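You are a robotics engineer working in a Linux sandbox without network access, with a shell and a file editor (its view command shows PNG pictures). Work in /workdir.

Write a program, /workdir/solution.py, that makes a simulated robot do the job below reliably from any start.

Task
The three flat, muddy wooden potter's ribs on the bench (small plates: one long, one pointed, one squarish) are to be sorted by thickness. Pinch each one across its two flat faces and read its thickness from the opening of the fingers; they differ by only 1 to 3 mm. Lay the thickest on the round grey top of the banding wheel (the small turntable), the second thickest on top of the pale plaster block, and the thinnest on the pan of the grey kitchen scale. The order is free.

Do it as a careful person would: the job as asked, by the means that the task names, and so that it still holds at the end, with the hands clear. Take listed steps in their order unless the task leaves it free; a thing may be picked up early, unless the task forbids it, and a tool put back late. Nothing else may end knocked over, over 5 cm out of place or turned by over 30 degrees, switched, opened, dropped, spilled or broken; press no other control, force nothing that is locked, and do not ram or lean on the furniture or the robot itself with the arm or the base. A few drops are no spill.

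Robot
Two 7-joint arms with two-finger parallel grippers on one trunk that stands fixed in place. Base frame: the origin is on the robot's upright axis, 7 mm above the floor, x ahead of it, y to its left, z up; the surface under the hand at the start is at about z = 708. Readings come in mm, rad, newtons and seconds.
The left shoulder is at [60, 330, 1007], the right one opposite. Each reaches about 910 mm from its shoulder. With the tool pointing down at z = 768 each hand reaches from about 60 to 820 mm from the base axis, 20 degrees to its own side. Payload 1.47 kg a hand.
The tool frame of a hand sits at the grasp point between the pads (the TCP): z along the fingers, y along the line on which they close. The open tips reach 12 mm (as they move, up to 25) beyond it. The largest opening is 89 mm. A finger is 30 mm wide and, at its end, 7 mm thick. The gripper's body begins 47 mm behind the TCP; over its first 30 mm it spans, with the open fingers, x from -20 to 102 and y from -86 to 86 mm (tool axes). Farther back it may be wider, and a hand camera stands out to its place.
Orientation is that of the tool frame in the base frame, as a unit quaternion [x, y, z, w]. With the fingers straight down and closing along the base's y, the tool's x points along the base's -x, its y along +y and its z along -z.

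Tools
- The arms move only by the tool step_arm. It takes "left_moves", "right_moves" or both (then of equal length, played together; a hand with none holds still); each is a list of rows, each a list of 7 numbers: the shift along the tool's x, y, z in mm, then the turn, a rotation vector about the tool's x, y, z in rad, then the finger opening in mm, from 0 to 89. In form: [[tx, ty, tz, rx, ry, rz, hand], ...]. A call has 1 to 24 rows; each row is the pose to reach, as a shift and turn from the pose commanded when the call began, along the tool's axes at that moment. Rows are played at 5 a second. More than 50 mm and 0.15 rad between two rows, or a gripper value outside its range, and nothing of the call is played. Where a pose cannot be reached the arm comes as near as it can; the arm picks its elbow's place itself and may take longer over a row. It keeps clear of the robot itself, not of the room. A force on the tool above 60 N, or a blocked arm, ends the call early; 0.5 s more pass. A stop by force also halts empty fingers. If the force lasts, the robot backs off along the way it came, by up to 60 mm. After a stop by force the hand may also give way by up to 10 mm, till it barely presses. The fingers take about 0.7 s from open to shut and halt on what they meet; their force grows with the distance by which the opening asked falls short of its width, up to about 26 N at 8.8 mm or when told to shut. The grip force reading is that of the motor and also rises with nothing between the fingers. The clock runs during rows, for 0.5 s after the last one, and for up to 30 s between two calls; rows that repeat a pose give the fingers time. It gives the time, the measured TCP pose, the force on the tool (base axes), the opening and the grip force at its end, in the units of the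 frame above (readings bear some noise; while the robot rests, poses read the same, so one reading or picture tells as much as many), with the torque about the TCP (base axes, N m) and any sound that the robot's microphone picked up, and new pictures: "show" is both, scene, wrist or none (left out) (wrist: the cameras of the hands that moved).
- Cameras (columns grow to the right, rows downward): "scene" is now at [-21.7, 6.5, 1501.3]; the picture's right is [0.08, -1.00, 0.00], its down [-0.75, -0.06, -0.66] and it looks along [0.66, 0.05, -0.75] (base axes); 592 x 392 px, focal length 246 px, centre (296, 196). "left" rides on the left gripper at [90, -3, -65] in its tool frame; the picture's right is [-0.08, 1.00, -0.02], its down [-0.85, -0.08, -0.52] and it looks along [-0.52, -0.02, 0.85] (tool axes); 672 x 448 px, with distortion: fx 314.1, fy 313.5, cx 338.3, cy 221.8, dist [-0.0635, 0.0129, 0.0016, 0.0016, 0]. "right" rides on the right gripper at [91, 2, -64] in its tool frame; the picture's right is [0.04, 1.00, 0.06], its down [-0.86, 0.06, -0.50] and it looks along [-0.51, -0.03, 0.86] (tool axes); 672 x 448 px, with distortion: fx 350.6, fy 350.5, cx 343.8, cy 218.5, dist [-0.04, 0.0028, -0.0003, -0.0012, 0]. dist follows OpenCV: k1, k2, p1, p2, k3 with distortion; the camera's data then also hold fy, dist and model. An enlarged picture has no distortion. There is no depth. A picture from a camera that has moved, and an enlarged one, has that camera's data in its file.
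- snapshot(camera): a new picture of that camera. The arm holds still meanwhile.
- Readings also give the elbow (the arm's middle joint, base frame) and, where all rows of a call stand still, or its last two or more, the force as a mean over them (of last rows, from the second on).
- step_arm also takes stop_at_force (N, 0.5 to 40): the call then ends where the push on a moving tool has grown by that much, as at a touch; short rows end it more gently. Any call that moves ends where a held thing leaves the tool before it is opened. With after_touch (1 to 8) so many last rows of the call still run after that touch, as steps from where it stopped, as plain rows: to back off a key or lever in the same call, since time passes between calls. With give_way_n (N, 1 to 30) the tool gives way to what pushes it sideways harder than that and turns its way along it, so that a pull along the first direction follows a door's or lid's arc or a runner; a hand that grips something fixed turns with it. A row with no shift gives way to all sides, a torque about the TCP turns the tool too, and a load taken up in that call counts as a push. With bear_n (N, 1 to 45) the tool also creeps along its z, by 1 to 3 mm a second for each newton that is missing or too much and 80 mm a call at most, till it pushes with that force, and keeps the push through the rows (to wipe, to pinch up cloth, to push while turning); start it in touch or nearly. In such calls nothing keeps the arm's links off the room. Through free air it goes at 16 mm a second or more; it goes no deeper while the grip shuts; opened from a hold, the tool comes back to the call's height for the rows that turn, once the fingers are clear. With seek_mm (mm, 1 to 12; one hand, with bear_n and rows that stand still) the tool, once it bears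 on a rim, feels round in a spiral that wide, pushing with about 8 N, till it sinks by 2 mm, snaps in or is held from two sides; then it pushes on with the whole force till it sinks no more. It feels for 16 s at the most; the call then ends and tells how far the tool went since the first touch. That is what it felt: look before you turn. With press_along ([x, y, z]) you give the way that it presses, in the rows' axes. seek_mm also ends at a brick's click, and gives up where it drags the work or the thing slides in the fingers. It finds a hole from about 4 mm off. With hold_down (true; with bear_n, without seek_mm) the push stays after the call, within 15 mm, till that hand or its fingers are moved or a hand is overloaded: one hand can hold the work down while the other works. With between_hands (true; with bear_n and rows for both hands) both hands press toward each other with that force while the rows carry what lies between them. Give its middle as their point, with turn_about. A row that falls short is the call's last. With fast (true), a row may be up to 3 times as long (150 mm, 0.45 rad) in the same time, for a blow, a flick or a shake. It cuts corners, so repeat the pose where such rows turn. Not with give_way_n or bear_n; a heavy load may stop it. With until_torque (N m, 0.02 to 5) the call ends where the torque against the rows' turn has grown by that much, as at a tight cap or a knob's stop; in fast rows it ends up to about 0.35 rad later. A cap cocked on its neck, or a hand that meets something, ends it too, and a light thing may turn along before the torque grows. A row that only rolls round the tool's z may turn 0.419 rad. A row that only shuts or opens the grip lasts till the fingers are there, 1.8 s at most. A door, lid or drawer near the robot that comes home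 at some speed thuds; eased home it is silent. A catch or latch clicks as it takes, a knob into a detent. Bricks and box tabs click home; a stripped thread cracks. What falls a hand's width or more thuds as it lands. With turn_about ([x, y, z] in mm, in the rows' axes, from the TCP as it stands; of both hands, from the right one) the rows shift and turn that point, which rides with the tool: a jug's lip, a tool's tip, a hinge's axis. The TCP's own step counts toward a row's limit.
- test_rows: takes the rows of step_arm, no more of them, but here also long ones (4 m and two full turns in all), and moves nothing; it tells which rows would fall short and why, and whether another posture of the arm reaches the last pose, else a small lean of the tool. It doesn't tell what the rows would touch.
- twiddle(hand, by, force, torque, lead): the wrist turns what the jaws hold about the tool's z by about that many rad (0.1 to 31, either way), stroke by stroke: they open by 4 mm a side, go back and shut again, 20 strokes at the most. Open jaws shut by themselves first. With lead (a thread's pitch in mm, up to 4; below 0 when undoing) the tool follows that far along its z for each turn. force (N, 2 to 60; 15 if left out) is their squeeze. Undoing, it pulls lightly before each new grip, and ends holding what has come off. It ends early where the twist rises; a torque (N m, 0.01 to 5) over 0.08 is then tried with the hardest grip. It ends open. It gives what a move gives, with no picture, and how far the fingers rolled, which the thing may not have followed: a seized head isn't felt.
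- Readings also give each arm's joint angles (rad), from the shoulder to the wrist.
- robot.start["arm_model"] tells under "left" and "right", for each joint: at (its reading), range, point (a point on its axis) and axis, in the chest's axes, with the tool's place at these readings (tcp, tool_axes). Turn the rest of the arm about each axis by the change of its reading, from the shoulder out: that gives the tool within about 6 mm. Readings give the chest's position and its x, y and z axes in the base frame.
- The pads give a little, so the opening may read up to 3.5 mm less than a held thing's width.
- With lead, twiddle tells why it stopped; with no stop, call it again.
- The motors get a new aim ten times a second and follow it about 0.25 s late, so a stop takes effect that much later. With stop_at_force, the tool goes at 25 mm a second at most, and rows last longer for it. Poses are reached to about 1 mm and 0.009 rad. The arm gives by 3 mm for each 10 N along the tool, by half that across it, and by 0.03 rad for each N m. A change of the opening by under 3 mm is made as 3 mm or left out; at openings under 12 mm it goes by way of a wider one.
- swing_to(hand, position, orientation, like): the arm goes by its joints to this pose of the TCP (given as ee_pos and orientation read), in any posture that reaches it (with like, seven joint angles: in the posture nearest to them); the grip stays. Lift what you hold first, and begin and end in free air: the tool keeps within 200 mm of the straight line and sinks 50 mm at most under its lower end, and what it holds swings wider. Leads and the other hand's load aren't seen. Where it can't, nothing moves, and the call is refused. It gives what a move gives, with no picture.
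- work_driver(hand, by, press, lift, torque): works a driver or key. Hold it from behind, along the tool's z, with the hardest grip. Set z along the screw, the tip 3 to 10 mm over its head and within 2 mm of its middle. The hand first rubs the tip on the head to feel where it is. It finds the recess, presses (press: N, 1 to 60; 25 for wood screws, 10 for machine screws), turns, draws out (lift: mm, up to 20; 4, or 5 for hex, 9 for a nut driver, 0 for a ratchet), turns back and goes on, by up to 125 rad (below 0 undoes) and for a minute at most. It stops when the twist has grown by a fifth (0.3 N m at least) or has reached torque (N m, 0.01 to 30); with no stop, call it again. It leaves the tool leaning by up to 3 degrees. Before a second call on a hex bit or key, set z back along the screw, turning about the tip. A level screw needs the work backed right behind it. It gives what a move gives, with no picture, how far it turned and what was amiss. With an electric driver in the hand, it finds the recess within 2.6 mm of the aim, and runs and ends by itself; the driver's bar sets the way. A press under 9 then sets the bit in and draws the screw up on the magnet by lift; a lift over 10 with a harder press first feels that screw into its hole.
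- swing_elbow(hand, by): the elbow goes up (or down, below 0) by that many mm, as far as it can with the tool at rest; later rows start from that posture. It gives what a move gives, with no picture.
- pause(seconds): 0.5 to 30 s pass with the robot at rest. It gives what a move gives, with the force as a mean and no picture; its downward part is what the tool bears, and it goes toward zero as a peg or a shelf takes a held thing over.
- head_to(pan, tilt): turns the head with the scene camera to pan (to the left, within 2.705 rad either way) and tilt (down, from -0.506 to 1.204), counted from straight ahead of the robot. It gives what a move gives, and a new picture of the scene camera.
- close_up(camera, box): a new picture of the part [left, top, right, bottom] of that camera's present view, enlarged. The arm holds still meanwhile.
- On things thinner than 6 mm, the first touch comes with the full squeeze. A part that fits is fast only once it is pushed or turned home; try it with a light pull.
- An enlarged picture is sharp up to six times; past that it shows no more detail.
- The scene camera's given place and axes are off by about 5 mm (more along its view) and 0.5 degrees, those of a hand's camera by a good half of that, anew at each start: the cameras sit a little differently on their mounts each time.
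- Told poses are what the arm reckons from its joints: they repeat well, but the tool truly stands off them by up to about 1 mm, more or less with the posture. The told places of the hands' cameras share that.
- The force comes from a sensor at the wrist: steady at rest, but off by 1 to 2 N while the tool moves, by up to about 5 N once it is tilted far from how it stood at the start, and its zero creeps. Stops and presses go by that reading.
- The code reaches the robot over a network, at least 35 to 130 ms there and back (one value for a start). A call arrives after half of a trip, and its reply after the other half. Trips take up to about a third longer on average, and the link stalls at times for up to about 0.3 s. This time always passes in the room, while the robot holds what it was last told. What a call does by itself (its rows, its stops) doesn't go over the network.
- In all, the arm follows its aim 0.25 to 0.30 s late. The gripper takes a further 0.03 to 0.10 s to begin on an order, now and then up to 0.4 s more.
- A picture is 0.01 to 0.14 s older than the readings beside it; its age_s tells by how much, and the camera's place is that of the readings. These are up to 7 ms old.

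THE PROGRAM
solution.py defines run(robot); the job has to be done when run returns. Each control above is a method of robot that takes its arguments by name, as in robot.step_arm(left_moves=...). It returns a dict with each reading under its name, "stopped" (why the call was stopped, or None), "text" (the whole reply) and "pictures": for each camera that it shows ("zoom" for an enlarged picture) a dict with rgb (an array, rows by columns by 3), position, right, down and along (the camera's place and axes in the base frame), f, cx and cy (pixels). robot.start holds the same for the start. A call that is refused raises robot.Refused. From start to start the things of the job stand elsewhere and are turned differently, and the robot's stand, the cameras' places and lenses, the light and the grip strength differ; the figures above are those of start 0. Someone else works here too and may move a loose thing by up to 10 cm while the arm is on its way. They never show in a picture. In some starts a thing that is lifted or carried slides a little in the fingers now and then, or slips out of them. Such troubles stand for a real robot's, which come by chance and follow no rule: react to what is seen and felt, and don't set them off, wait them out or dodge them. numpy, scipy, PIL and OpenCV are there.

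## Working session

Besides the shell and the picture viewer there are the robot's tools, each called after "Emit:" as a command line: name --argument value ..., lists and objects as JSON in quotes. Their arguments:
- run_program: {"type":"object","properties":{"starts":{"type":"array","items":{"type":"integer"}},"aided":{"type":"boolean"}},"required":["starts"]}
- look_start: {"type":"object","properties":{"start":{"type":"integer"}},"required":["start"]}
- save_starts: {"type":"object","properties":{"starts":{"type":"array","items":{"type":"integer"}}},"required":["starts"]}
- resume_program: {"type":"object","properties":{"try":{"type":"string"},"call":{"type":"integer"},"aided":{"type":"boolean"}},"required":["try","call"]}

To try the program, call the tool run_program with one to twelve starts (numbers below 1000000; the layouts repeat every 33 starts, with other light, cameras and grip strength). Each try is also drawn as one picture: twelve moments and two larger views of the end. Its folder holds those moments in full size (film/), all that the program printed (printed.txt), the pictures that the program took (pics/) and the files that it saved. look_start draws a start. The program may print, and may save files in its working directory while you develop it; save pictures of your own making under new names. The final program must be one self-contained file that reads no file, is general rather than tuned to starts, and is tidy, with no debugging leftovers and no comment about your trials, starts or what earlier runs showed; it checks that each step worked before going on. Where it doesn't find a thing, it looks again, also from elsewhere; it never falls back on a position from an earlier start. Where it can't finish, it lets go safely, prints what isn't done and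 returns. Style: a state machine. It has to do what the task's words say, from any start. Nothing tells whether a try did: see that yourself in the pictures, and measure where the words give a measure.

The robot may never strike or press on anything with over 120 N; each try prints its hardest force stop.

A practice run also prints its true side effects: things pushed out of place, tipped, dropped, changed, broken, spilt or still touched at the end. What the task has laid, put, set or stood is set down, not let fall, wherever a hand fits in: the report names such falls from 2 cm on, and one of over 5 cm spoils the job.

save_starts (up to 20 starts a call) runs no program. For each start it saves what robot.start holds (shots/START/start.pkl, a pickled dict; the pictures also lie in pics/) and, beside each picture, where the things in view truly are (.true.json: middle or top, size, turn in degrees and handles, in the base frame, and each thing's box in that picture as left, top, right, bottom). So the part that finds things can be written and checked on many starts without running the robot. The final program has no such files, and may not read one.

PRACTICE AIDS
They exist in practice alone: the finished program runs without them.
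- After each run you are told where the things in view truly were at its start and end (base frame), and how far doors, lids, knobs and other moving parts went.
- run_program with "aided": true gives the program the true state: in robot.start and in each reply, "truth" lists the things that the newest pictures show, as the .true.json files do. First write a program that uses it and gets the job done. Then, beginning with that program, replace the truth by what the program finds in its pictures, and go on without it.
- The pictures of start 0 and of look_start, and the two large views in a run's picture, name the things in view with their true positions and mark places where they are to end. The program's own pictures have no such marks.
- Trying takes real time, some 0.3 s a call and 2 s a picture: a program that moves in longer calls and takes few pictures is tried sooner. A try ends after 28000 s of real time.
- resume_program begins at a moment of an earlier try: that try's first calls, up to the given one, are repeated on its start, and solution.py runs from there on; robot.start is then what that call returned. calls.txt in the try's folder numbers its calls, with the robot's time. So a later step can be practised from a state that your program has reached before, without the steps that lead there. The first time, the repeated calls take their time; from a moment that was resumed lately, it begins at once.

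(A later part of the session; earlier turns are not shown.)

```bash
cd /workdir; cat dev/ctl.py
```

```text
# --------------------------------------------------------------------------- the bench

BENCH_ABOUT = 712.0  # its height, until it has been touched
WORK_LOW, WORK_HIGH = 200 - 620j, 1120 + 620j
WORK_MIDDLE, WORK_RADIUS = 250 + 0j, 700.0
HANDY_SPOT = 420 + 30j    # where both hands work most easily
LIKELY, SURE = 0.5, 0.68  # scores of a fit
FAMILIAR = 0.17           # added to the score of a stand that is where a hand has seen it


def lattice(low, high, step):
    return (np.arange(low.real, high.real, step)
            + 1j * np.arange(low.imag, high.imag, step)[:, None]).ravel()


class Bench:
    """What is known of the bench and of the things on it."""

    def __init__(self):
        self.z, self.touched = BENCH_ABOUT, False
        self.places = {}      # shape: where it lies
        self.confirmed = {}   # stand: where a hand's camera saw it last
        self.mistaken = []    # fits that a closer look did not bear out
        self.overview = None  # the head's newest view

    def complete(self):
        return len(self.places) == len(RIBS + STANDS)

    def stands(self):
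        return [self.places[shape] for shape in STANDS if shape in self.places]

    def adopt(self, fits, kind):
        """Gives each missing thing of a kind its best fit that no other one has taken."""
        adopted = []
        for fit in sorted(fits, key=lambda fit: -fit.score):
            taken = [other for shape, other in self.places.items() if shape in kind]
            if fit.score < SURE:
                taken += [other for other in self.mistaken if other.shape is fit.shape]
            if (fit.score > LIKELY and fit.shape not in self.places
                    and all(other.depth_of(fit.at) < 0 for other in taken)):
                self.places[fit.shape] = fit
                adopted.append(fit)
        return adopted

    def is_borne(self, fit, view):
        """Whether a rib's fit has the level of what lies in the line of sight through it."""
        ray = (fit.at - view.foot) * view.spread(fit.top())
        return fit.level == max([0.0] + [
            stand.shape.height for stand in self.stands()
            if stand.depth_of(view.foot + ray / view.spread(stand.shape.height + RIB_HEIGHT)) > 0])

    def rib_fits(self, rib, view):
        """Where a rib may be: flat on the bench or on a stand, or else leaning on something."""
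        grounds = [(WORK_MIDDLE, WORK_RADIUS, 0.0)] + [
            (stand.at, stand.shape.radius, stand.top()) for stand in self.stands()]
        found = [fit for ground in grounds for fit in view.find(rib, *ground)]
        fits = [fit for fit in found if self.is_borne(fit, view)]
        if all(fit.score < SURE for fit in fits):
            fits += [view.leaning(fit) for fit in found if fit.level == 0 and fit.score > 0.3]
        return fits

    def locate(self, view):
        """Adds to the places what a view shows of the missing things, and of ribs upon them."""
        missing = [shape for shape in STANDS if shape not in self.places]
        fits = [fit for shape in missing for fit in view.find(shape, WORK_MIDDLE, WORK_RADIUS)]
        fits += [replace(fit, score=fit.score + FAMILIAR)
                 for shape, known in self.confirmed.items() if shape in missing
                 for fit in view.find(shape, known.at, 35, like=known)
                 if fit.turned_like(known, 0.15)]
        for stand in self.adopt(fits, STANDS):
            self.places = {shape: fit for shape, fit in self.places.items()
                           if shape in STANDS or stand.depth_of(fit.at) < -30}
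        self.adopt([fit for rib in RIBS if rib not in self.places
                    for fit in self.rib_fits(rib, view)], RIBS)

    def lies_on(self, rib, shape):
        fit, stand = self.places.get(rib), self.places.get(shape)
        return (fit is not None and stand is not None and fit.level == shape.height
                and abs(fit.at - stand.at) < LEEWAY[shape] + 15)

    def clearance(self, points, rib=None):
        """How far points are from the bench's edge and from any thing but this rib."""
        view = self.overview
        busy = view.busy().astype(np.uint8)
        outlines = {shape: contour(view.cells(fit.outline())) for shape, fit in self.places.items()}
        if rib in outlines:
            cv2.polylines(busy, [outlines[rib]], True, 0, 40)
            cv2.fillPoly(busy, [outlines.pop(rib)], 0)
        for outline in outlines.values():
            cv2.fillPoly(busy, [outline], 1)
        return sample(ndimage.distance_transform_edt(busy == 0) * view.step, view.cells(points))

    def button_distance(self, points):
        scale = self.places.get(SCALE)
        return abs(points - (scale.placed(TARE_BUTTON) if scale else np.inf))

    def free_spots(self, rib=None):
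        """Spots that both hands reach, the roomiest and most central first."""
        spots = lattice(340 - 120j, 490 + 220j, 15)
        merit = np.minimum(self.clearance(spots, rib), 90) - 0.1 * abs(spots - HANDY_SPOT)
        return spots[np.argsort(-merit)]

    def surroundings(self, rib):
        """A function that gives, for offsets from a rib's middle, the distance to other things."""
        view = self.overview
        fit = view.find_again(self.places[rib], 25, loose=False)
        busy, outline = view.busy().astype(np.uint8), contour(view.silhouette(fit)[0])
        cv2.fillPoly(busy, [outline], 0)
        cv2.polylines(busy, [outline], True, 0, 12)
        free = ~ndimage.binary_opening(busy, iterations=2)
        distances = ndimage.distance_transform_edt(free) * view.step
        return lambda offsets: sample(distances, view.cells(fit.at + offsets, fit.level))

    def ways_out(self, rib):
        """Short moves of a rib toward open bench, the best first."""
        fit, ways = self.places[rib], circle(45)[::2]
        swept = fit.turned(rib.points)[:, None, None] + np.linspace(0.2 * ways, ways, 5)
        room = self.clearance(fit.at + np.outer((0.5, 1, 2), ways), rib).sum(0) * (fit.level == 0)
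        merit = (room - 40 * (self.surroundings(rib)(swept).min(0) < 1).sum(0)
                 + np.minimum(self.button_distance(fit.at + ways), 110)
                 - 0.3 * abs(fit.at + ways - HANDY_SPOT))
        return ways[np.argsort(-merit)[:2 * len(ways) // 3]]

    def has_room(self, pose, opening, rib):
        """Whether a hand that reaches for a rib keeps off the other things and the tare button."""
        x, y, heights = hand_points(*pose, opening).T
        points, heights = x + 1j * y, heights - self.z
        things = [fit for shape, fit in self.places.items()
                  if shape is not rib and fit.top() > self.places[rib].level]
        return not (any(self.button_distance(points[heights < SCALE.height + 8]) < 25)
                    or any(thing.depth_of(point) > -3
                           for thing in things for point in points[heights < thing.top() + 2]))

    def route(self, rib, start, goal, shoulder):
        """A way for a rib in two legs, over free bench as far as may be, and a height for it."""
        bends = lattice(320 - 440j, 760 + 460j, 30)
        reach = abs(bends - shoulder)
        bends = np.r_[(start + goal) / 2, bends[(reach > 280) & (reach < 660)]]
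        ways = np.vstack([np.linspace(start, bends, 30), np.linspace(bends, goal, 30)])
        risk = (1 + 3 * np.clip(1 - self.clearance(ways, rib) / 70, 0, 1)
                + 10 * (self.button_distance(ways) < 60))
        best = np.argmin((abs(np.diff(ways, axis=0)) * risk[1:]).sum(0))
        passed = [stand.shape.height for stand in self.stands()
                  if max(map(stand.depth_of, ways[:, best])) > -80]
        return [bends[best], goal], self.z + max([SCALE.height] + passed) + 20


# --------------------------------------------------------------------------- the job

LOOK_HEIGHT, HOVER_HEIGHT = 120.0, 25.0
LOOK_LEAN = 0.4  # turns a hand's camera nearly straight down
OFFER_HEIGHT, OFFER_YAW, OFFER_TILT = 60.0, np.pi / 2, -0.7
PINCH_OPENING = 26.0
WIDE_PLAY, NARROW_PLAY = 20.0, 10.0  # by how much the fingers open beyond a rib's width
SHIFT_HEIGHT = 3.0                   # shut fingertips have to get this near to their ground
PUSH_SHARE = 1.25                    # the fingertips' way, against that of a pushed rib
CLEAR_DIFFERENCE = 0.45              # ribs that read closer together are measured again
MOST_READINGS, MOST_BALKS, MOST_TRIES, MOST_SETBACKS = 3, 3, 50, 50


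class State(Enum):
    TOUCH_BENCH = auto()
    SURVEY = auto()
    SEARCH = auto()
    PLAN = auto()
    INSPECT = auto()
    APPROACH = auto()
    PUSH = auto()
    DRAG = auto()
    PICK = auto()
    HAND_OVER = auto()
    MEASURE = auto()
    PUT_DOWN = auto()
    DELIVER = auto()
    RECOVER = auto()
    FINISH = auto()


@dataclass
class Order:
    """How a rib is to be approached, and the two states that follow."""
    arm: Arm
    lean: float
    yaw: float
    first: State
    then: State
    way: complex = 0j    # of a push or a drag
    start: tuple = None  # the pose from which that begins, counted from the rib


class Job:
    """The state machine: each state is the method of its name and returns the next state."""

    def __init__(self, robot):
        self.link, self.bench = Link(robot), Bench()
        self.holder, self.gauge = self.arms = Arm(self.link, "left"), Arm(self.link, "right")
        self.readings = {rib: [] for rib in RIBS}  # the fingers' openings across its faces
        self.tries = dict.fromkeys(RIBS, 0)        # how often it was taken in hand or looked for
        self.balks = dict.fromkeys(RIBS, 0)        # failed grasps where it lies now
        self.faces = {}         # rib: which way up it lay at first
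        self.fallen = set()     # the ribs that were lifted and not set down since
        self.shifts = []        # the pushes and drags that were tried, each with its place
        self.setbacks = []      # the states that have failed
        self.inspected = set()  # the stands seen from close by since the last survey
        self.surveyed = False   # nothing was handled since the last survey
        self.rib = None         # the rib in work
        self.order = None       # how to approach it
        self.grip = None        # the hold on it
        self.home = None        # the place and heading with which it can be put back
        self.meeting = False    # the gauging hand is at it

    def run(self):
        state = State.TOUCH_BENCH
        while state is not None:
            try:
                state = getattr(self, state.name.lower())()
            except Setback as setback:
                print(f"{state.name}: {setback}")
                self.setbacks.append(state)
                state = State.RECOVER if len(self.setbacks) < MOST_SETBACKS + 3 else State.FINISH

    # ---- the ranking

    def thickness(self, rib):
        return np.median(self.readings[rib])

    def needs_reading(self, rib):
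        if not self.readings[rib]:
            return True
        return len(self.readings[rib]) < MOST_READINGS and any(
            abs(self.thickness(rib) - self.thickness(other)) < CLEAR_DIFFERENCE
            for other in RIBS if other is not rib and self.readings[other])

    def stand_for(self, rib):
        return STANDS[sorted(RIBS, key=self.thickness, reverse=True).index(rib)]

    def is_laid(self, rib):
        return all(self.readings.values()) and self.bench.lies_on(rib, self.stand_for(rib))

    def needs_turning(self, rib):
        """Whether a fall has left a rib upside down."""
        return (rib in self.faces and rib in self.bench.places and self.tries[rib] < MOST_TRIES - 12
                and self.bench.places[rib].flipped != self.faces[rib])

    # ---- looking

    def park(self, *arms):
        for arm in arms:
            position = arm.pivots[0] + [220, np.sign(arm.shoulder.imag) * 240, 15]
            if np.linalg.norm(arm.pose()[0] - position) > 10:
                arm.swing(position, downward(arm.bearing(flat(position))))

    def send(self, arm, position, axes):
        """Swings an open hand over the bench, with the other one out of its way."""
        self.park(self.gauge if arm is self.holder else self.holder)
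        if arm.asked < WIDE_OPEN:
            arm.grip(WIDE_OPEN)
        arm.swing(position, axes)

    def look_over_bench(self):
        self.park(self.gauge, self.holder)
        self.link.turn_head(0.0, 0.95)
        bench = self.bench
        pictures = [self.link.picture_of("scene", np.array(
            [[x, side * y, bench.z] for x in span for y in (-30, WORK_HIGH.imag)]))
            for span in ((WORK_LOW.real + 60, 620), (580, WORK_HIGH.real)) for side in (1, -1)]
        bench.overview = View(pictures, WORK_LOW, WORK_HIGH, 1.0, bench.z * UP)
        bench.places, self.inspected = {}, set()
        bench.locate(bench.overview)

    def look_down_on(self, point, radius, level):
        """The view of a circle from the nearer hand, as nearly from above as it reaches."""
        arm = min(self.arms, key=lambda arm: abs(point - arm.shoulder))
        yaw = arm.bearing(point)
        options = [(back, LOOK_LEAN) for back in range(40, 240, 20)] + [(-20, 0.0), (-70, 0.0)]
        poses = [(lifted(point - back * cis(yaw), self.bench.z + level + 170), downward(yaw, lean))
                 for back, lean in options]
        self.send(arm, *next(filter(arm.reaches, poses), poses[-1]))
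        return self.link.view(arm.side, point, radius, self.bench.z * UP)

    def look_for_rib(self, arm, radius):
        """Finds the rib in work anew with a hand's camera, near where it was."""
        known = self.bench.places[self.rib]
        view = self.link.view(arm.side, known.at, self.rib.radius + radius,
                              (self.bench.z + known.level) * UP)
        fit = view.find_again(replace(known, level=0.0), radius, loose=True)
        support = min(known.score, SURE) - LIKELY if fit.turned_like(known, 0.7) else 0.0
        if fit.score + support < SURE:
            self.bench.mistaken.append(known)
            raise Setback(f"the {self.rib.name} is not where it was")
        self.bench.places[self.rib] = replace(fit, level=known.level,
                                              score=max(known.score, fit.score))
        return self.bench.places[self.rib]

    def check_grip(self):
        """Makes sure that the rib is still held, and sees how it sits in the fingers."""
        grip = self.grip
        if not grip.holds():
            raise Setback(f"the {self.rib.name} has left the fingers")
        grip.width = grip.arm.opening()
        view = self.link.view(grip.arm.side, 0j, 70, *grip.frame())
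        view.tint_weight = 0.0
        fit = view.find_again(grip.rib, 30, loose=False)
        if fit.score < 0.4:
            raise Setback(f"the {self.rib.name} sits askew in the fingers")
        grip.rib = fit

    def check_stand(self, stand):
        """Makes sure, from what shows beside the held rib, that a stand has stayed in its place."""
        view = self.link.view(self.grip.arm.side, stand.at, stand.shape.radius + 30,
< truncated lines 313-460 >
...before):
                return fit
        raise Setback(f"the {self.rib.name} does not lie still")

    def lower_tips(self, slack):
        """Feels down with shut fingers to where a push or a drag begins."""
        order, fit = self.order, self.bench.places[self.rib]
        position, axes = order.start[0] + lifted(fit.at, 0), order.start[1]
        self.shifts.append((fit.at, order))
        order.arm.grip(0)
        order.arm.move(position + 60 * UP, axes, stop_at_force=5)
        order.arm.move(position + (slack + 12) * UP, axes, stop_at_force=5)
        order.arm.feel(position - (SHIFT_HEIGHT + 6) * UP, axes)
        if order.arm.pose()[0][2] > position[2] + slack:
            raise Setback(f"the fingertips did not get down to the {self.rib.name}")
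        self.balks[self.rib] = 0

    def carry_to(self, point, yaw):
        """Raises and turns the held rib where it is, then carries it over the bench."""
        grip = self.grip
        start, bearing = flat(grip.frame()[0]), grip.arm.bearing
        route, z = self.bench.route(self.rib, start, point, grip.arm.shoulder)
        grip.arm.shift(max(0.0, z - grip.frame()[0][2]) * UP)
        grip.carry([start], z, yaw - bearing(point) + bearing(start))
        grip.carry(route, z, yaw)

    def set_down(self, place, yaw, level):
        """Lowers the held rib till it touches, lets go and rises."""
        grip, arm, z = self.grip, self.grip.arm, self.bench.z + level
        point = grip.over(place, yaw)
        arm.move(*grip.tool_pose(point, z + 15, yaw), stop_at_force=5)
        goal = grip.tool_pose(point, z - 8, yaw)
        touched = arm.feel(*goal)
        if touched and grip.frame()[0][2] > z + 5:  # a rib that hangs askew turns flat
            touched = arm.feel(*goal, force=8)
        if not touched or grip.frame()[0][2] > z + 9 or not grip.holds():
            raise Setback(f"the {self.rib.name} did not touch down as it should")
        arm.grip(grip.width + 14)
        self.grip = None
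        self.fallen.discard(self.rib)
        self.bench.places[self.rib] = replace(grip.rib, at=place, yaw=grip.rib.yaw + yaw,
                                              level=level, score=1.0)
        arm.shift(HOVER_HEIGHT * UP, stride=8)
        arm.asked = WIDE_OPEN
        self.withdraw(arm, z + LOOK_HEIGHT + 25)

    def withdraw(self, arm, z, inward=40):
        """Raises a hand to a height, drawing an outstretched arm in a little."""
        position = arm.pose()[0]
        if position[2] < z - 10:
            inward = np.clip(abs(flat(position) - arm.shoulder) - 600, 0, inward)
            arm.shift(lifted(-inward * cis(arm.bearing(flat(position))), z - position[2]))

    def lift_clear(self, arm):
        """Raises a hand over the things on the bench, even if it can't keep its course."""
        z = self.bench.z + WHEEL.height + 90
        for stage in (min(arm.pose()[0][2] + 40, z), z):
            with suppress(Setback):
                self.withdraw(arm, stage, inward=40 * (stage == z))
        if arm.pose()[0][2] < z - 60:
            raise Setback(f"the {arm.side} hand does not come free")

    def turn_over(self):
        """Rolls the rib over in the gauging hand, and sets the open holding hand round it again."""
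        position, axes = self.holder.pose()
        _, across, along = axes.T
        pinch, pinch_axes = self.gauge.pose()
        aside = 2 * across * ((pinch - position) @ across)
        roll = -np.copysign(np.pi, self.gauge.wrist_angle())
        self.holder.shift(-110 * along)
        for share, rise in ((0.5, 50), (1.0, 0)):
            self.gauge.move(pinch + rise * UP, pinch_axes @ heading(share * roll))
        self.holder.asked = min(self.grip.width + WIDE_PLAY, WIDE_OPEN)
        self.holder.shift(aside + 60 * along)
        self.holder.move(position + aside + 3 * along, axes, stride=5, stop_at_force=5)
        self.grip.rib = self.grip.rib.mirrored()

    def clear_gauge(self):
        self.gauge.grip(PINCH_OPENING)
        self.meeting = False
        self.gauge.shift(-150 * self.gauge.pose()[1][:, 2])
        self.park(self.gauge)

    def unload(self, arm):
        """Lowers whatever shut fingers hold till it touches something, and lets it go."""
        if arm.squeezes():
            position, axes = arm.pose()
            arm.feel(lifted(flat(position), self.bench.z), axes)
            arm.grip(arm.opening() + 14)

    # ---- states

    def touch_bench(self):
        """Looks over the bench and finds its height by touching a free spot."""
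        self.look_over_bench()
        arm, spot = self.holder, self.bench.free_spots()[0]
        axes = downward(arm.bearing(spot))
        arm.grip(30)
        arm.swing(lifted(spot, BENCH_ABOUT + 150), axes)
        arm.move(lifted(spot, BENCH_ABOUT + 55), axes, stop_at_force=5)
        if not arm.feel(lifted(spot, BENCH_ABOUT - 4), axes):
            raise Setback("the fingers did not meet the bench")
        self.bench.z, self.bench.touched = arm.pose()[0][2] - tip_length(arm.opening()), True
        arm.shift(LOOK_HEIGHT * UP)
        return State.PLAN if self.bench.complete() else State.SURVEY

    def survey(self):
        """Finds all things anew with the head's camera."""
        self.look_over_bench()
        self.surveyed = True
        return State.PLAN if self.bench.complete() else State.SEARCH

    def search(self):
        """Looks with the hands' cameras for what the head has not found."""
        self.bench.mistaken = []
        for side, point in product((1, -1), (440 + 120j, 440 + 380j, 720 + 360j, 720 + 120j)):
            if not self.bench.complete():
                point = complex(point.real, side * point.imag)
                self.bench.locate(self.look_down_on(point, 280, WHEEL.height + 30))
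        return State.PLAN

    def plan(self):
        """Chooses the next rib to measure or to deliver, and how to get at it."""
        ribs, places = sorted(RIBS, key=lambda rib: self.tries[rib] // 5), self.bench.places
        due = [(rib, None) for rib in ribs if self.needs_reading(rib) or self.needs_turning(rib)]
        if all(self.readings.values()):
            due += [(rib, self.stand_for(rib)) for rib in ribs
                    if rib in self.fallen or not self.is_laid(rib)]
        for rib, stand in due:
            if rib in places and stand in (None, *places) and self.tries[rib] < MOST_TRIES:
                self.rib = rib
                if stand is not None and stand not in self.inspected:
                    return State.INSPECT
                self.order = self.order_for(stand)
                self.tries[rib] += 1
                self.fallen.discard(rib)
                if self.order is not None:
                    self.surveyed = False
                    return State.APPROACH
        if not self.surveyed:
            return State.SURVEY
        if due and self.setbacks[-2:] != [State.PLAN] * 2:
            raise Setback("what is left to do is out of sight or out of reach")
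        return State.FINISH

    def inspect(self):
        """Looks from close by at the stand of the rib in work, and at what lies on it."""
        shape = self.stand_for(self.rib)
        before = self.bench.places.pop(shape)
        self.tries[self.rib] += 1
        self.bench.locate(self.look_down_on(before.at, 1.3 * shape.radius + 70, shape.height))
        if shape not in self.bench.places or self.bench.places[shape].score < LIKELY + 0.05:
            self.bench.mistaken.append(before)
            raise Setback(f"the {shape.name} is not where it was")
        self.bench.confirmed[shape] = self.bench.places[shape]
        self.inspected.add(shape)
        self.tries[self.rib] -= 1
        return State.PLAN

    def approach(self):
        """Brings the hand over the rib in work, and plans anew unless it lies as was thought."""
        order, known = self.order, self.bench.places[self.rib]
        self.send(order.arm, *self.lookout(order.arm, order.lean, order.yaw))
        return order.first if self.look_for_rib(order.arm, 60).lies_like(known) else State.PLAN

    def push(self):
        """Pushes a rib that the fingers can't get round into the open, with their shut tips."""
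        arm = self.order.arm
        self.lower_tips(0)
        arm.shift(1.2 * UP)
        position, axes = arm.pose()
        arm.feel(position + lifted(PUSH_SHARE * self.order.way, 0), axes, force=5)
        self.lift_clear(arm)
        return self.order.then

    def drag(self):
        """Draws a rib that can't be pushed into the open, under the shut fingertips."""
        arm = self.order.arm
        self.lower_tips(12)
        position, axes = arm.pose()
        arm.play(arm.line(position + lifted(self.order.way, 0), axes, 2.5),
                 bear_n=6, press_along=(-UP @ axes).tolist())
        arm.shift(-HOVER_HEIGHT * axes[:, 2], stride=8)
        self.lift_clear(arm)
        return self.order.then

    def pick(self):
        """Feels down beside the rib, takes it by its edges and lifts it."""
        arm, lean, yaw = self.order.arm, self.order.lean, self.order.yaw
        fit, balks = self.bench.places[self.rib], self.balks[self.rib]
        grip, z = Grip(arm, lean, grip_line(fit)[2], fit), self.bench.z + fit.level
        self.balks[self.rib] += 1
        fit = self.hover(grip, yaw, NARROW_PLAY if balks else WIDE_PLAY)
        point, yaw, _ = grip_line(fit, yaw)
        grip.rib = Fit(self.rib, (fit.at - point) * cis(-yaw), fit.yaw - yaw, fit.flipped, fit.size)

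        growth = (tip_length(grip.width - 3) - tip_length(arm.asked)) * np.cos(lean)
        slack = 0.06 * fit.level + (10.0 if balks > 1 or fit.slope else 3.5)  # it may lie on a tool
        arm.move(*grip.tool_pose(point, z + 20, yaw), stop_at_force=5)
        touched = arm.feel(*grip.tool_pose(point, z - growth - 8, yaw))
        if not touched or grip.frame()[0][2] + growth > z + slack:
            raise Setback(f"the fingers did not get down beside the {self.rib.name}")
        arm.shift(growth * UP)
        opening = arm.grip(0)
        if not -12 < opening - grip.width < 5:
            arm.grip(max(opening, grip.width) + NARROW_PLAY)
            raise Setback(f"the fingers did not close on the {self.rib.name}")
        self.grip, grip.width, self.balks[self.rib] = grip, opening, 0
        self.faces.setdefault(self.rib, fit.flipped)
        self.fallen.add(self.rib)
        awkward = fit.level or fit.slope or balks or self.order.then is State.PUT_DOWN
        self.home = None if awkward else (fit.at, yaw)
        arm.shift(HOVER_HEIGHT * UP, stride=10)
        self.check_grip()
        return self.order.then

    def hand_over(self):
        """Offers the rib to the gauging hand, which pinches it across its faces."""
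        grip, gauge, z = self.grip, self.gauge, self.bench.z + OFFER_HEIGHT
        axes = heading(OFFER_YAW, OFFER_TILT)
        spot = next((spot for spot in self.bench.free_spots(self.rib)
                     if grip.arm.reaches(grip.tool_pose(spot, z, OFFER_YAW, OFFER_TILT))
                     and gauge.reaches(self.pinch_pose(lifted(spot, z), axes, 0),
                                       self.pinch_pose(lifted(spot, z), axes, 150))), None)
        if spot is None:
            raise Setback("there is no place for the hands to meet")
        self.carry_to(spot, OFFER_YAW)
        grip.carry([spot], z, OFFER_YAW, OFFER_TILT)
        gauge.swing(*self.pinch_pose(*grip.frame(), 150))
        gauge.asked, self.meeting = PINCH_OPENING, True
        gauge.move(*self.pinch_pose(*grip.frame(), 65))
        self.check_grip()
        gauge.move(*self.pinch_pose(*grip.frame(), 50))
        gauge.move(*self.pinch_pose(*grip.frame(), 0), stride=4, stop_at_force=5)
        if not 1.5 < gauge.grip(0) < 14:
            raise Setback(f"the fingers did not pinch the {self.rib.name}")
        return State.MEASURE

    def measure(self):
        """Leaves the rib to the gauging hand, reads that hand's opening and takes the rib back."""
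        grip, gauge = self.grip, self.gauge
        grip.arm.grip(grip.width + 12)  # let go, the rib settles flat between the gauging pads
        openings = [self.link.call("pause", seconds=0.5)[gauge.side + "_opening"] for _ in range(3)]
        if self.needs_turning(self.rib):
            self.turn_over()
        grip.arm.shift(1.5 * grip.arm.pose()[1][:, 2])
        if abs(grip.arm.grip(0) - grip.width) > 8:
            raise Setback(f"the {self.rib.name} was not taken back")
        self.clear_gauge()
        if np.ptp(openings) > 0.8:
            raise Setback(f"the openings {openings} are unsteady")
        self.readings[self.rib].append(np.mean(openings))
        print(f"Across the {self.rib.name} the fingers read {np.mean(openings):.1f} mm.")
        return State.PUT_DOWN

    def put_down(self):
        """Sets the held rib down where it lay, or else on a free spot."""
        spot = self.bench.free_spots(self.rib)[0]
        place, yaw = self.home or (spot, self.grip.arm.bearing(spot))
        self.carry_to(self.grip.over(place, yaw), yaw)
        self.set_down(place, yaw, 0.0)
        return State.PLAN

    def deliver(self):
        """Carries the rib to its stand, checks both, and lays it down."""
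        stand = self.bench.places[self.stand_for(self.rib)]
        pose = self.laying_pose(self.grip, stand)
        if pose is None:
            raise Setback(f"the {stand.shape.name} is out of reach")
        place, yaw = pose
        self.carry_to(self.grip.over(place, yaw), yaw)
        self.check_grip()
        self.check_stand(stand)
        self.set_down(place, yaw, stand.shape.height)
        return State.INSPECT

    def recover(self):
        """Sets down what the hands hold, and lifts them clear."""
        self.link.call("pause", seconds=0.5)  # for new readings
        held = self.grip is not None and self.grip.holds()
        if self.meeting:
            if not held:
                with suppress(Setback):
                    self.holder.shift(-100 * self.holder.pose()[1][:, 2])
                self.unload(self.gauge)
            self.clear_gauge()
        if held and self.setbacks[-1] not in (State.PUT_DOWN, State.RECOVER):
            self.home = None
            self.put_down()
        self.grip = None
        for arm in self.arms:
            self.unload(arm)
            self.lift_clear(arm)
        if len(self.setbacks) >= MOST_SETBACKS:
            self.look_over_bench()
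            return State.FINISH
        return State.SURVEY if self.bench.touched else State.TOUCH_BENCH

    def finish(self):
        """Tells what is done and what is not."""
        for rib in RIBS:
            if self.is_laid(rib):
                print(f"The {rib.name} lies on the {self.stand_for(rib).name}.")
            else:
                print(f"Not done: the {rib.name} is not "
                      + ("on its place." if self.readings[rib] else "measured."))


def run(robot):
    Job(robot).run()
```

```bash
cd /workdir; sed -n 308,465p dev/ctl.py
```

```text
        grip.rib = fit

    def check_stand(self, stand):
        """Makes sure, from what shows beside the held rib, that a stand has stayed in its place."""
        view = self.link.view(self.grip.arm.side, stand.at, stand.shape.radius + 30,
                              (self.bench.z + stand.shape.height) * UP)
        view.tint_weight = 0.0
        for body in self.grip.bodies():
            view.hide(body)
        fits = view.find(stand.shape, stand.at, 12, -stand.shape.height, like=stand)
        if not any(fit.turned_like(stand, 0.2) and fit.score > 0.4 * max(view.share_seen(fit), 0.2)
                   for fit in fits):
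            raise Setback(f"the {stand.shape.name} is not where it was")

    # ---- planning

    def lookout(self, arm, lean, yaw):
        """A hand's pose for its first look at the rib in work."""
        fit = self.bench.places[self.rib]
        z = self.bench.z + fit.level + LOOK_HEIGHT
        return Grip(arm, lean, 0, fit).tool_pose(fit.at, z, yaw)

    def pick_yaws(self, arm, lean):
        """The headings with which an arm can pick up the rib in work, the best first."""
        fit = self.bench.places[self.rib]
        point, along, width = grip_line(fit)
        grip, z = Grip(arm, lean, width, fit), self.bench.z + fit.level
        yaws = np.array([
            yaw for yaw in (along, along + np.pi)
            if self.bench.has_room(grip.tool_pose(point, z, yaw), width + NARROW_PLAY, self.rib)
            and arm.reaches(grip.tool_pose(point, z, yaw), self.lookout(arm, lean, yaw))])
        if len(yaws) < 2:
            return yaws
        twist = abs(wrap(yaws - arm.bearing(point)))
        camera_room = np.minimum(self.bench.clearance(point + 90 * cis(yaws), self.rib), 40)
        return yaws[np.argsort(twist - camera_room / 10)]

    def laying_pose(self, grip, stand, spare=0.0):
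        """The place for the rib, as near a stand's middle as the arm reaches, and the heading."""
        outward = yaw = grip.arm.bearing(stand.at)
        if stand.shape is BLOCK:  # its top is small: the rib goes lengthwise
            sides = np.roll(stand.outline(), -1) - stand.outline()
            yaw += wrap(np.angle((sides ** 2).sum()) - 2 * outward) / 2
        z = self.bench.z + stand.shape.height
        for short in np.arange(0, LEEWAY[stand.shape] + 1, 5):
            place = stand.at - short * cis(outward)
            point = grip.over(place + spare * cis(outward), yaw)
            if grip.arm.reaches(*(grip.tool_pose(point, z + up, yaw) for up in (0, HOVER_HEIGHT))):
                return place, yaw
        return None

    def couriers(self):
        """The arms and leans with which the rib in work can be laid on its stand, the best first.

        Leaning fingers reach farther, but hold less of the rib's edges.
        """
        stand, options = self.bench.places[self.stand_for(self.rib)], []
        for arm in self.arms:
            for lean in (0.0, 0.1, 0.2, 0.3, 0.45):
                pose = self.laying_pose(Grip(arm, lean, 45, Fit(self.rib, 0j, 0)), stand, spare=10)
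                if pose is not None:
                    cost = (abs(pose[0] - stand.at) + 400 * lean ** 2
                            + 0.01 * abs(stand.at - arm.shoulder))
                    options.append((cost, arm, lean))
        return [option[1:] for option in sorted(options, key=lambda option: option[0])]

    def pick_order(self, hands, then):
        """The first of these arms and leans that can pick up the rib in work; failing those, one
        that can bring it to a free spot."""
        options = [(arm, lean, then) for arm, lean in hands]
        options += [(arm, lean, State.PUT_DOWN)
                    for lean in (0.0, 0.2, 0.35, 0.5) for arm in self.arms]
        for arm, lean, state in options:
            yaws = self.pick_yaws(arm, lean)
            if len(yaws):
                choice = self.balks[self.rib] // 2 + self.tries[self.rib] // 12
                return Order(arm, lean, yaws[choice % len(yaws)], State.PICK, state)
        return None

    def shift_pose(self, order, room):
        """Where shut fingertips begin a drag or a push of the rib in work, if their way is free."""
        fit, way = self.bench.places[self.rib], order.way
        point, grounds = fit.at, [RIB_HEIGHT]
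        if order.first is State.PUSH:
            point += way * (((fit.outline() - fit.at) / way).real.min() - 22 / abs(way))
            crest = RIB_HEIGHT + np.ptp(fit.rises(self.rib.outline))
            grounds = [ground for ground in (0, SCALE.height, BLOCK.height) if ground + 4 < crest]
        tips, track = Grip(order.arm, order.lean, 0, fit), np.linspace(0, PUSH_SHARE * way, 8)
        if room(point - fit.at + track[:, None] + SHUT_TIPS * cis(order.yaw)).min() < 4.5:
            grounds = [ground for ground in grounds if ground > 0]
        for ground in grounds:
            z = self.bench.z + fit.level + ground + SHIFT_HEIGHT
            poses = [tips.tool_pose(point + step, z, order.yaw) for step in track]
            if (all(self.bench.has_room(pose, 0, self.rib) for pose in poses)
                    and order.arm.reaches(poses[0], poses[-1])):
                return tips.tool_pose(point - fit.at, z, order.yaw)
        return None

    def shift_order(self):
        """The best push, or else drag, of the rib in work that was not tried where it lies."""
        fit = self.bench.places[self.rib]
        arms = sorted(self.arms, key=lambda arm: abs(fit.at - arm.shoulder))
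        room, ways = self.bench.surroundings(self.rib), self.bench.ways_out(self.rib)
        tried = [order for place, order in self.shifts if abs(place - fit.at) < 20]
        for lean, kind, way in product((0.0, 0.3, 0.5, 0.7), (State.PUSH, State.DRAG), ways):
            if any(order.first is kind and abs(order.way - way) < 25 for order in tried):
                continue
            for twist, arm in product((0, -0.7, 0.7, -1.4, 1.4), arms):
                order = Order(arm, lean, arm.bearing(fit.at) + twist, kind, State.SURVEY, way)
                order.start = self.shift_pose(order, room)
                if order.start and arm.reaches(self.lookout(arm, lean, order.yaw)):
                    return order
        return None

    def order_for(self, stand):
        """How to begin taking the rib in work to a stand or, without one, to the gauging hand."""
        hands = self.couriers() if stand else [(self.holder, 0.0)]
        if not hands:
            return None
        order = self.pick_order(hands, State.DELIVER if stand else State.HAND_OVER)
        if stand and self.is_laid(self.rib):  # it fell there: lay it anew, if that is easily done
            return order if order and order.then is State.DELIVER else None
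        if order is None or self.balks[self.rib] >= MOST_BALKS:
            return self.shift_order() or order
        return order

    def pinch_pose(self, origin, axes, back):
        """The gauging hand's pose across the free end of the held rib, drawn back by so much."""
        rim = rim_samples(self.grip.rib.outline(), 1.0)[0]
        edge = -FINGER_WIDTH / 2 - 5
        end = rim[rim.real < edge - 4]
        if len(end) == 0 or end.real.min() > edge - 11:
            raise Setback(f"too little of the {self.rib.name} stands out of the fingers")
        middle = (end.imag.min() + end.imag.max()) / 2
        x, y, z = axes.T
        return (origin + axes @ [edge - tip_length(15) - back, middle, RIB_HEIGHT / 2],
                np.column_stack([-y, -z, x]))

    # ---- handling

    def hover(self, grip, yaw, play):
        """Brings the fingers close over the rib in work; gives where it lies, seen from there."""
        arm, fit = grip.arm, self.bench.places[self.rib]
        z = self.bench.z + fit.level
        for _ in range(3):
            point, yaw, grip.width = grip_line(fit, yaw)
            if not self.bench.has_room(grip.tool_pose(point, z, yaw), grip.width + play, self.rib):
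                play = NARROW_PLAY
            arm.asked = min(grip.width + play, WIDE_OPEN)
            arm.move(*grip.tool_pose(point, z + 70, yaw))
            arm.move(*grip.tool_pose(point, z + HOVER_HEIGHT, yaw), stop_at_force=5)
            before, fit = fit, self.look_for_rib(arm, 30)
            if fit.lies_like(before):
                return fit
        raise Setback(f"the {self.rib.name} does not lie still")

    def lower_tips(self, slack):
        """Feels down with shut fingers to where a push or a drag begins."""
```

```bash
cd /workdir; cat dev/mov.py
```

```text
# --------------------------------------------------------------------------- moving

FINGER_WIDTH = 30.0
SHUT_TIPS = rim_samples(rounded_box(FINGER_WIDTH, 18, 1), 4.0)[0]
WIDE_OPEN = 89.0
UP = np.array([0.0, 0.0, 1.0])


class Setback(Exception):
    """A step did not work out."""


def tip_length(opening):
    """How far the fingertips reach beyond the TCP."""
    return np.interp(opening, [0, 15, 30, 40, 50, 60, 70, 80, 89],
                     [24.3, 25.1, 24.8, 24.0, 22.7, 21.0, 18.6, 15.6, 11.9])


def hand_points(position, axes, opening):
    """Points on the outside of a hand's fingers, its body and its camera."""
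    tip = tip_length(opening)
    fingers = [(x, side * (opening / 2 + out), z) for x in (-16, 0, 16) for side in (-1, 1)
               for out, z in ((8, tip), (16, tip - 15), (32, tip - 45), (41, -47))]
    body = [(x, y, -47) for x in (-20, 20, 60, 102) for y in (-25, 25)]
    return position + np.array(fingers + body) @ axes.T


def heading(yaw, tilt=0.0):
    """Axes with x toward yaw and raised by tilt."""
    return Rotation.from_euler("ZY", [yaw, -tilt]).as_matrix()


def downward(yaw, lean=0.0):
    """Tool axes with the fingers down and the camera toward yaw; lean raises the camera."""
    return heading(yaw, lean) * [1, -1, -1]


class Link:
    """The robot, with its newest readings and its cameras."""

    def __init__(self, robot):
        self.robot, self.readings = robot, robot.start
        self.cameras = dict(robot.start["pictures"])
        self.mounts = {side: self.pose(side) for side in ("left", "right")}

    def call(self, control, **arguments):
        try:
            reply = getattr(self.robot, control)(**arguments)
        except self.robot.Refused as refusal:
            raise Setback(f"{control} was refused: {refusal}") from None
        if "left_ee_pos" in reply:
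            self.readings = reply
        return reply

    def pose(self, side):
        return (np.array(self.readings[side + "_ee_pos"], float),
                Rotation.from_quat(self.readings[side + "_orientation"]).as_matrix())

    def turn_head(self, pan, tilt):
        self.cameras["scene"] = self.call("head_to", pan=pan, tilt=tilt)["pictures"]["scene"]

    def camera(self, name):
        """A camera's data as it stands now."""
        camera = self.cameras[name]
        if name not in self.mounts:
            return camera
        (then, axes_then), (now, axes_now) = self.mounts[name], self.pose(name)
        turn = axes_now @ axes_then.T
        return {**camera, "position": now + turn @ (camera["position"] - then),
                **{key: turn @ camera[key] for key in ("right", "down", "along")}}

    def picture_of(self, name, points):
        """An enlarged picture that holds these points, as far as the camera sees them."""
        camera = self.camera(name)
        size = np.array(camera["rgb"].shape[1::-1])
        pixels = np.clip(project(camera, points), 0, size)
        half = size / 2 * np.clip((np.ptp(pixels, axis=0) / size).max(), 0.17, 1.0)
        middle = np.clip((pixels.min(0) + pixels.max(0)) / 2, half, size - half)
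        box = [int(value) for value in (*(middle - half), *(middle + half))]
        return self.call("close_up", camera=name, box=box)["pictures"]["zoom"]

    def view(self, name, middle, radius, origin, axes=np.eye(3)):
        """A new view of a circle in a plane."""
        picture = self.picture_of(name, origin + lifted(circle(radius, middle), 0) @ axes.T)
        corner = (radius + 10) * (1 + 1j)
        return View([picture], middle - corner, middle + corner, 0.5 if radius < 140 else 1.0,
                    origin, axes)


class Arm:
    """One arm: what it can reach, and its moves."""

    def __init__(self, link, side):
        self.link, self.side = link, side
        start = link.robot.start
        model = {key: np.array(value) for key, value in start["arm_model"][side].items()}
        chest, chest_axes = np.array(start["chest position"]), np.array(start["chest axes"])
        self.rest, self.limits = model["at"], model["range"].T
        self.pivots, self.hinges = chest + model["point"] @ chest_axes, model["axis"] @ chest_axes
        self.tool = chest + model["tcp"] @ chest_axes, (model["tool_axes"] @ chest_axes).T
        self.shoulder = flat(self.pivots[0])
        self.asked = WIDE_OPEN

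    def pose(self):
        return self.link.pose(self.side)

    def opening(self):
        return self.link.readings[self.side + "_opening"]

    def wrist_angle(self):
        return self.link.readings[self.side + "_joint angles"][-1]

    def squeezes(self):
        """Whether the fingers are shut on something."""
        force = self.link.readings[self.side + "_grip_force"]
        return self.asked == 0 and self.opening() > 1.5 and force > 5

    def bearing(self, point):
        return np.angle(point - self.shoulder)

    def forward(self, joints):
        """The tool's pose at these joint angles, and its Jacobian (lengths in units of 300 mm)."""
        turn, shift, pivots, hinges = np.eye(3), np.zeros(3), [], []
        steps = Rotation.from_rotvec(self.hinges * (joints - self.rest)[:, None]).as_matrix()
        for pivot, hinge, step in zip(self.pivots, self.hinges, steps):
            pivots.append(turn @ pivot + shift)
            hinges.append(turn @ hinge)
            turn, shift = turn @ step, shift + turn @ (pivot - step @ pivot)
        position = turn @ self.tool[0] + shift
        jacobian = np.hstack([np.cross(hinges, position - pivots) / 300, hinges]).T
        return position, turn @ self.tool[1], jacobian

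    def posture(self, position, axes):
        """Joint angles that reach a pose with the elbow up and room to spare, or None."""
        swivel = self.bearing(flat(position - 250 * axes[:, 2])) * self.hinges[0, 2]
        joints, free = np.array([swivel, 0, 0, 1.6, 0, 1.4, 0]), [0, 1, 3, 4, 5, 6]
        _, now, jacobian = self.forward(joints)
        joints[6] = np.arctan2(np.cross(now[:, 0], axes[:, 0]) @ jacobian[3:, 6],
                               now[:, 0] @ axes[:, 0])
        for _ in range(40):
            place, now, jacobian = self.forward(joints)
            error = np.r_[(position - place) / 300, Rotation.from_matrix(axes @ now.T).as_rotvec()]
            if np.linalg.norm(error) < 2e-3:
                joints[[4, 6]] = wrap(joints[[4, 6]])
                inside = (joints > self.limits[0] + 0.1) & (joints < self.limits[1] - 0.1)
                return joints if inside.all() and joints[3] > 0.7 else None
            part = jacobian[:, free]
            change = part.T @ np.linalg.solve(part @ part.T + 1e-3 * np.eye(6), error)
            joints[free] += change * min(1, 0.4 / abs(change).max())
        return None

    def reaches(self, *poses):
        return all(self.posture(*pose) is not None for pose in poses)

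    def check_arrival(self, reply, position, axes):
        place, now = self.pose()
        if reply["stopped"]:
            raise Setback(reply["stopped"])
        if (np.linalg.norm(place - position) > 8
                or Rotation.from_matrix(now.T @ axes).magnitude() > 0.06):
            raise Setback(f"the {self.side} hand fell short of its aim")

    def swing(self, position, axes):
        """Takes the empty hand through free air to a pose, with the elbow up."""
        joints = self.posture(position, axes)
        if joints is None:
            raise Setback(f"a pose is out of the {self.side} hand's reach")
        reply = self.link.call("swing_to", hand=self.side, position=position.tolist(),
                               orientation=Rotation.from_matrix(axes).as_quat().tolist(),
                               like=joints.tolist())
        self.check_arrival(reply, position, axes)

    def play(self, poses, **options):
        place, now = self.pose()
        rows = [[*(now.T @ (position - place)), *Rotation.from_matrix(now.T @ axes).as_rotvec(),
                 self.asked] for position, axes in poses]
        return self.link.call("step_arm", **{self.side + "_moves": np.array(rows).tolist()},
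                              **options)

    def follow(self, poses, **options):
        for first in range(0, len(poses), 24):
            part = poses[first:first + 24]
            self.check_arrival(self.play(part, **options), *part[-1])

    def line(self, position, axes, stride):
        place, now = self.pose()
        turn = Rotation.from_matrix(now.T @ axes).as_rotvec()
        count = 1 + int(max(np.linalg.norm(position - place) / stride, np.linalg.norm(turn) / 0.1))
        return [(place + share * (position - place),
                 now @ Rotation.from_rotvec(share * turn).as_matrix())
                for share in np.arange(1, count + 1) / count]

    def move(self, position, axes, stride=20, **options):
        self.follow(self.line(position, axes, stride), **options)

    def shift(self, offset, stride=20):
        position, axes = self.pose()
        self.move(position + offset, axes, stride)

    def feel(self, position, axes, force=3):
        """Moves slowly toward a pose; tells whether it touched something on the way."""
        poses = self.line(position, axes, 2.5)
        return any(self.play(poses[first:first + 24], stop_at_force=force)["stopped"]
                   for first in range(0, len(poses), 24))

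    def grip(self, opening):
        self.asked = float(np.clip(opening, 0, WIDE_OPEN))
        self.play([self.pose()] * 3)
        return self.opening()


@dataclass
class Grip:
    """A hold on a rib's edges.

    The grip's frame lies in the rib's underside, between the fingertips, with x toward the camera.
    """
    arm: Arm
    lean: float
    width: float
    rib: Fit  # in the grip's frame

    def holds(self):
        return self.arm.squeezes() and self.arm.opening() > 0.6 * self.width

    def tcp(self):
        """The TCP in the grip's frame: the fingertips' lowest corners lie in its plane."""
        contact = min(FINGER_WIDTH, RIB_HEIGHT / np.tan(max(self.lean, 0.01)))
        corner = np.array([-FINGER_WIDTH / 2, 0, tip_length(self.width)])
        return np.array([-contact / 2, 0, 0]) - downward(0, self.lean) @ corner

    def tool_pose(self, point, z, yaw, tilt=0.0):
        return lifted(point, z) + heading(yaw, tilt) @ self.tcp(), downward(yaw, tilt + self.lean)

    def frame(self):
        position, axes = self.arm.pose()
        axes = axes @ downward(0, self.lean).T
        return position - axes @ self.tcp(), axes

    def over(self, place, yaw):
        """Where the grip has to be for the rib's middle to be over a place."""
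        return place - self.rib.at * cis(yaw)

    def bodies(self):
        """The corners of the rib and of the pair of fingers, generously."""
        origin, axes = self.frame()
        outline = replace(self.rib, size=self.rib.size + 0.08).outline()
        rib = np.vstack([lifted(outline, -2), lifted(outline, RIB_HEIGHT + 2)])
        fingers = np.array([(x, side * (self.width / 2 + out), z) for x in (-18, 18)
                            for side in (-1, 1) for out, z in ((12, 0), (20, 15), (35, 60))])
        return origin + rib @ axes.T, origin + fingers @ axes.T

    def carry(self, route, z, yaw, tilt=0.0):
        """Moves along a route, taking up the given height and attitude on its first leg.

        The heading is counted from the arm's own, so the wrist turns the way round that it can.
        """
        origin, axes = self.frame()
        bearing = self.arm.bearing
        ways = [np.r_[origin, wrap(np.angle(flat(axes[:, 0])) - bearing(flat(origin))),
                      np.arcsin(axes[2, 0])]]
        for point in route:
            end = np.r_[lifted(point, z), wrap(yaw - bearing(route[-1])), tilt]
            count = 1 + int(np.linalg.norm((end - ways[-1]) / [22, 22, 22, 0.1, 0.1]))
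            ways.extend(np.linspace(ways[-1], end, count + 1)[1:])
        self.arm.follow([self.tool_pose(flat(way), way[2], way[3] + bearing(flat(way)), way[4])
                         for way in ways[1:]])


def grip_line(rib, toward=0.0):
    """Where to hold a rib between its two most parallel edges: the point, the direction of those
    edges (the one nearer to toward), and the width."""
    corners = rib.outline() - rib.at
    sides = list(zip(corners, np.roll(corners, -1)))
    options = []
    for (a, b), (c, d) in combinations(sides, 2):
        wedge = np.angle((c - d) / (b - a))
        yaw = np.angle(b - a) + wedge / 2
        xa, xb, xc, xd = (np.array([a, b, c, d]) * cis(-yaw)).real
        first, last = max(xa, xd), min(xb, xc)
        if last - first > 20:
            options.append((abs(wedge) + abs(np.clip(0, first + 10, last - 10)) / 50, yaw,
                            np.clip(0, first + 10, last - 10)))
    _, yaw, x = min(options)
    rim = rim_samples(corners * cis(-yaw), 1.0)[0]
    across = rim.imag[abs(rim.real - x) < FINGER_WIDTH / 2]
    point = rib.at + complex(x, (across.min() + across.max()) / 2) * cis(yaw)
    return point, toward + wrap(2 * (yaw - toward)) / 2, np.ptp(across)
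```

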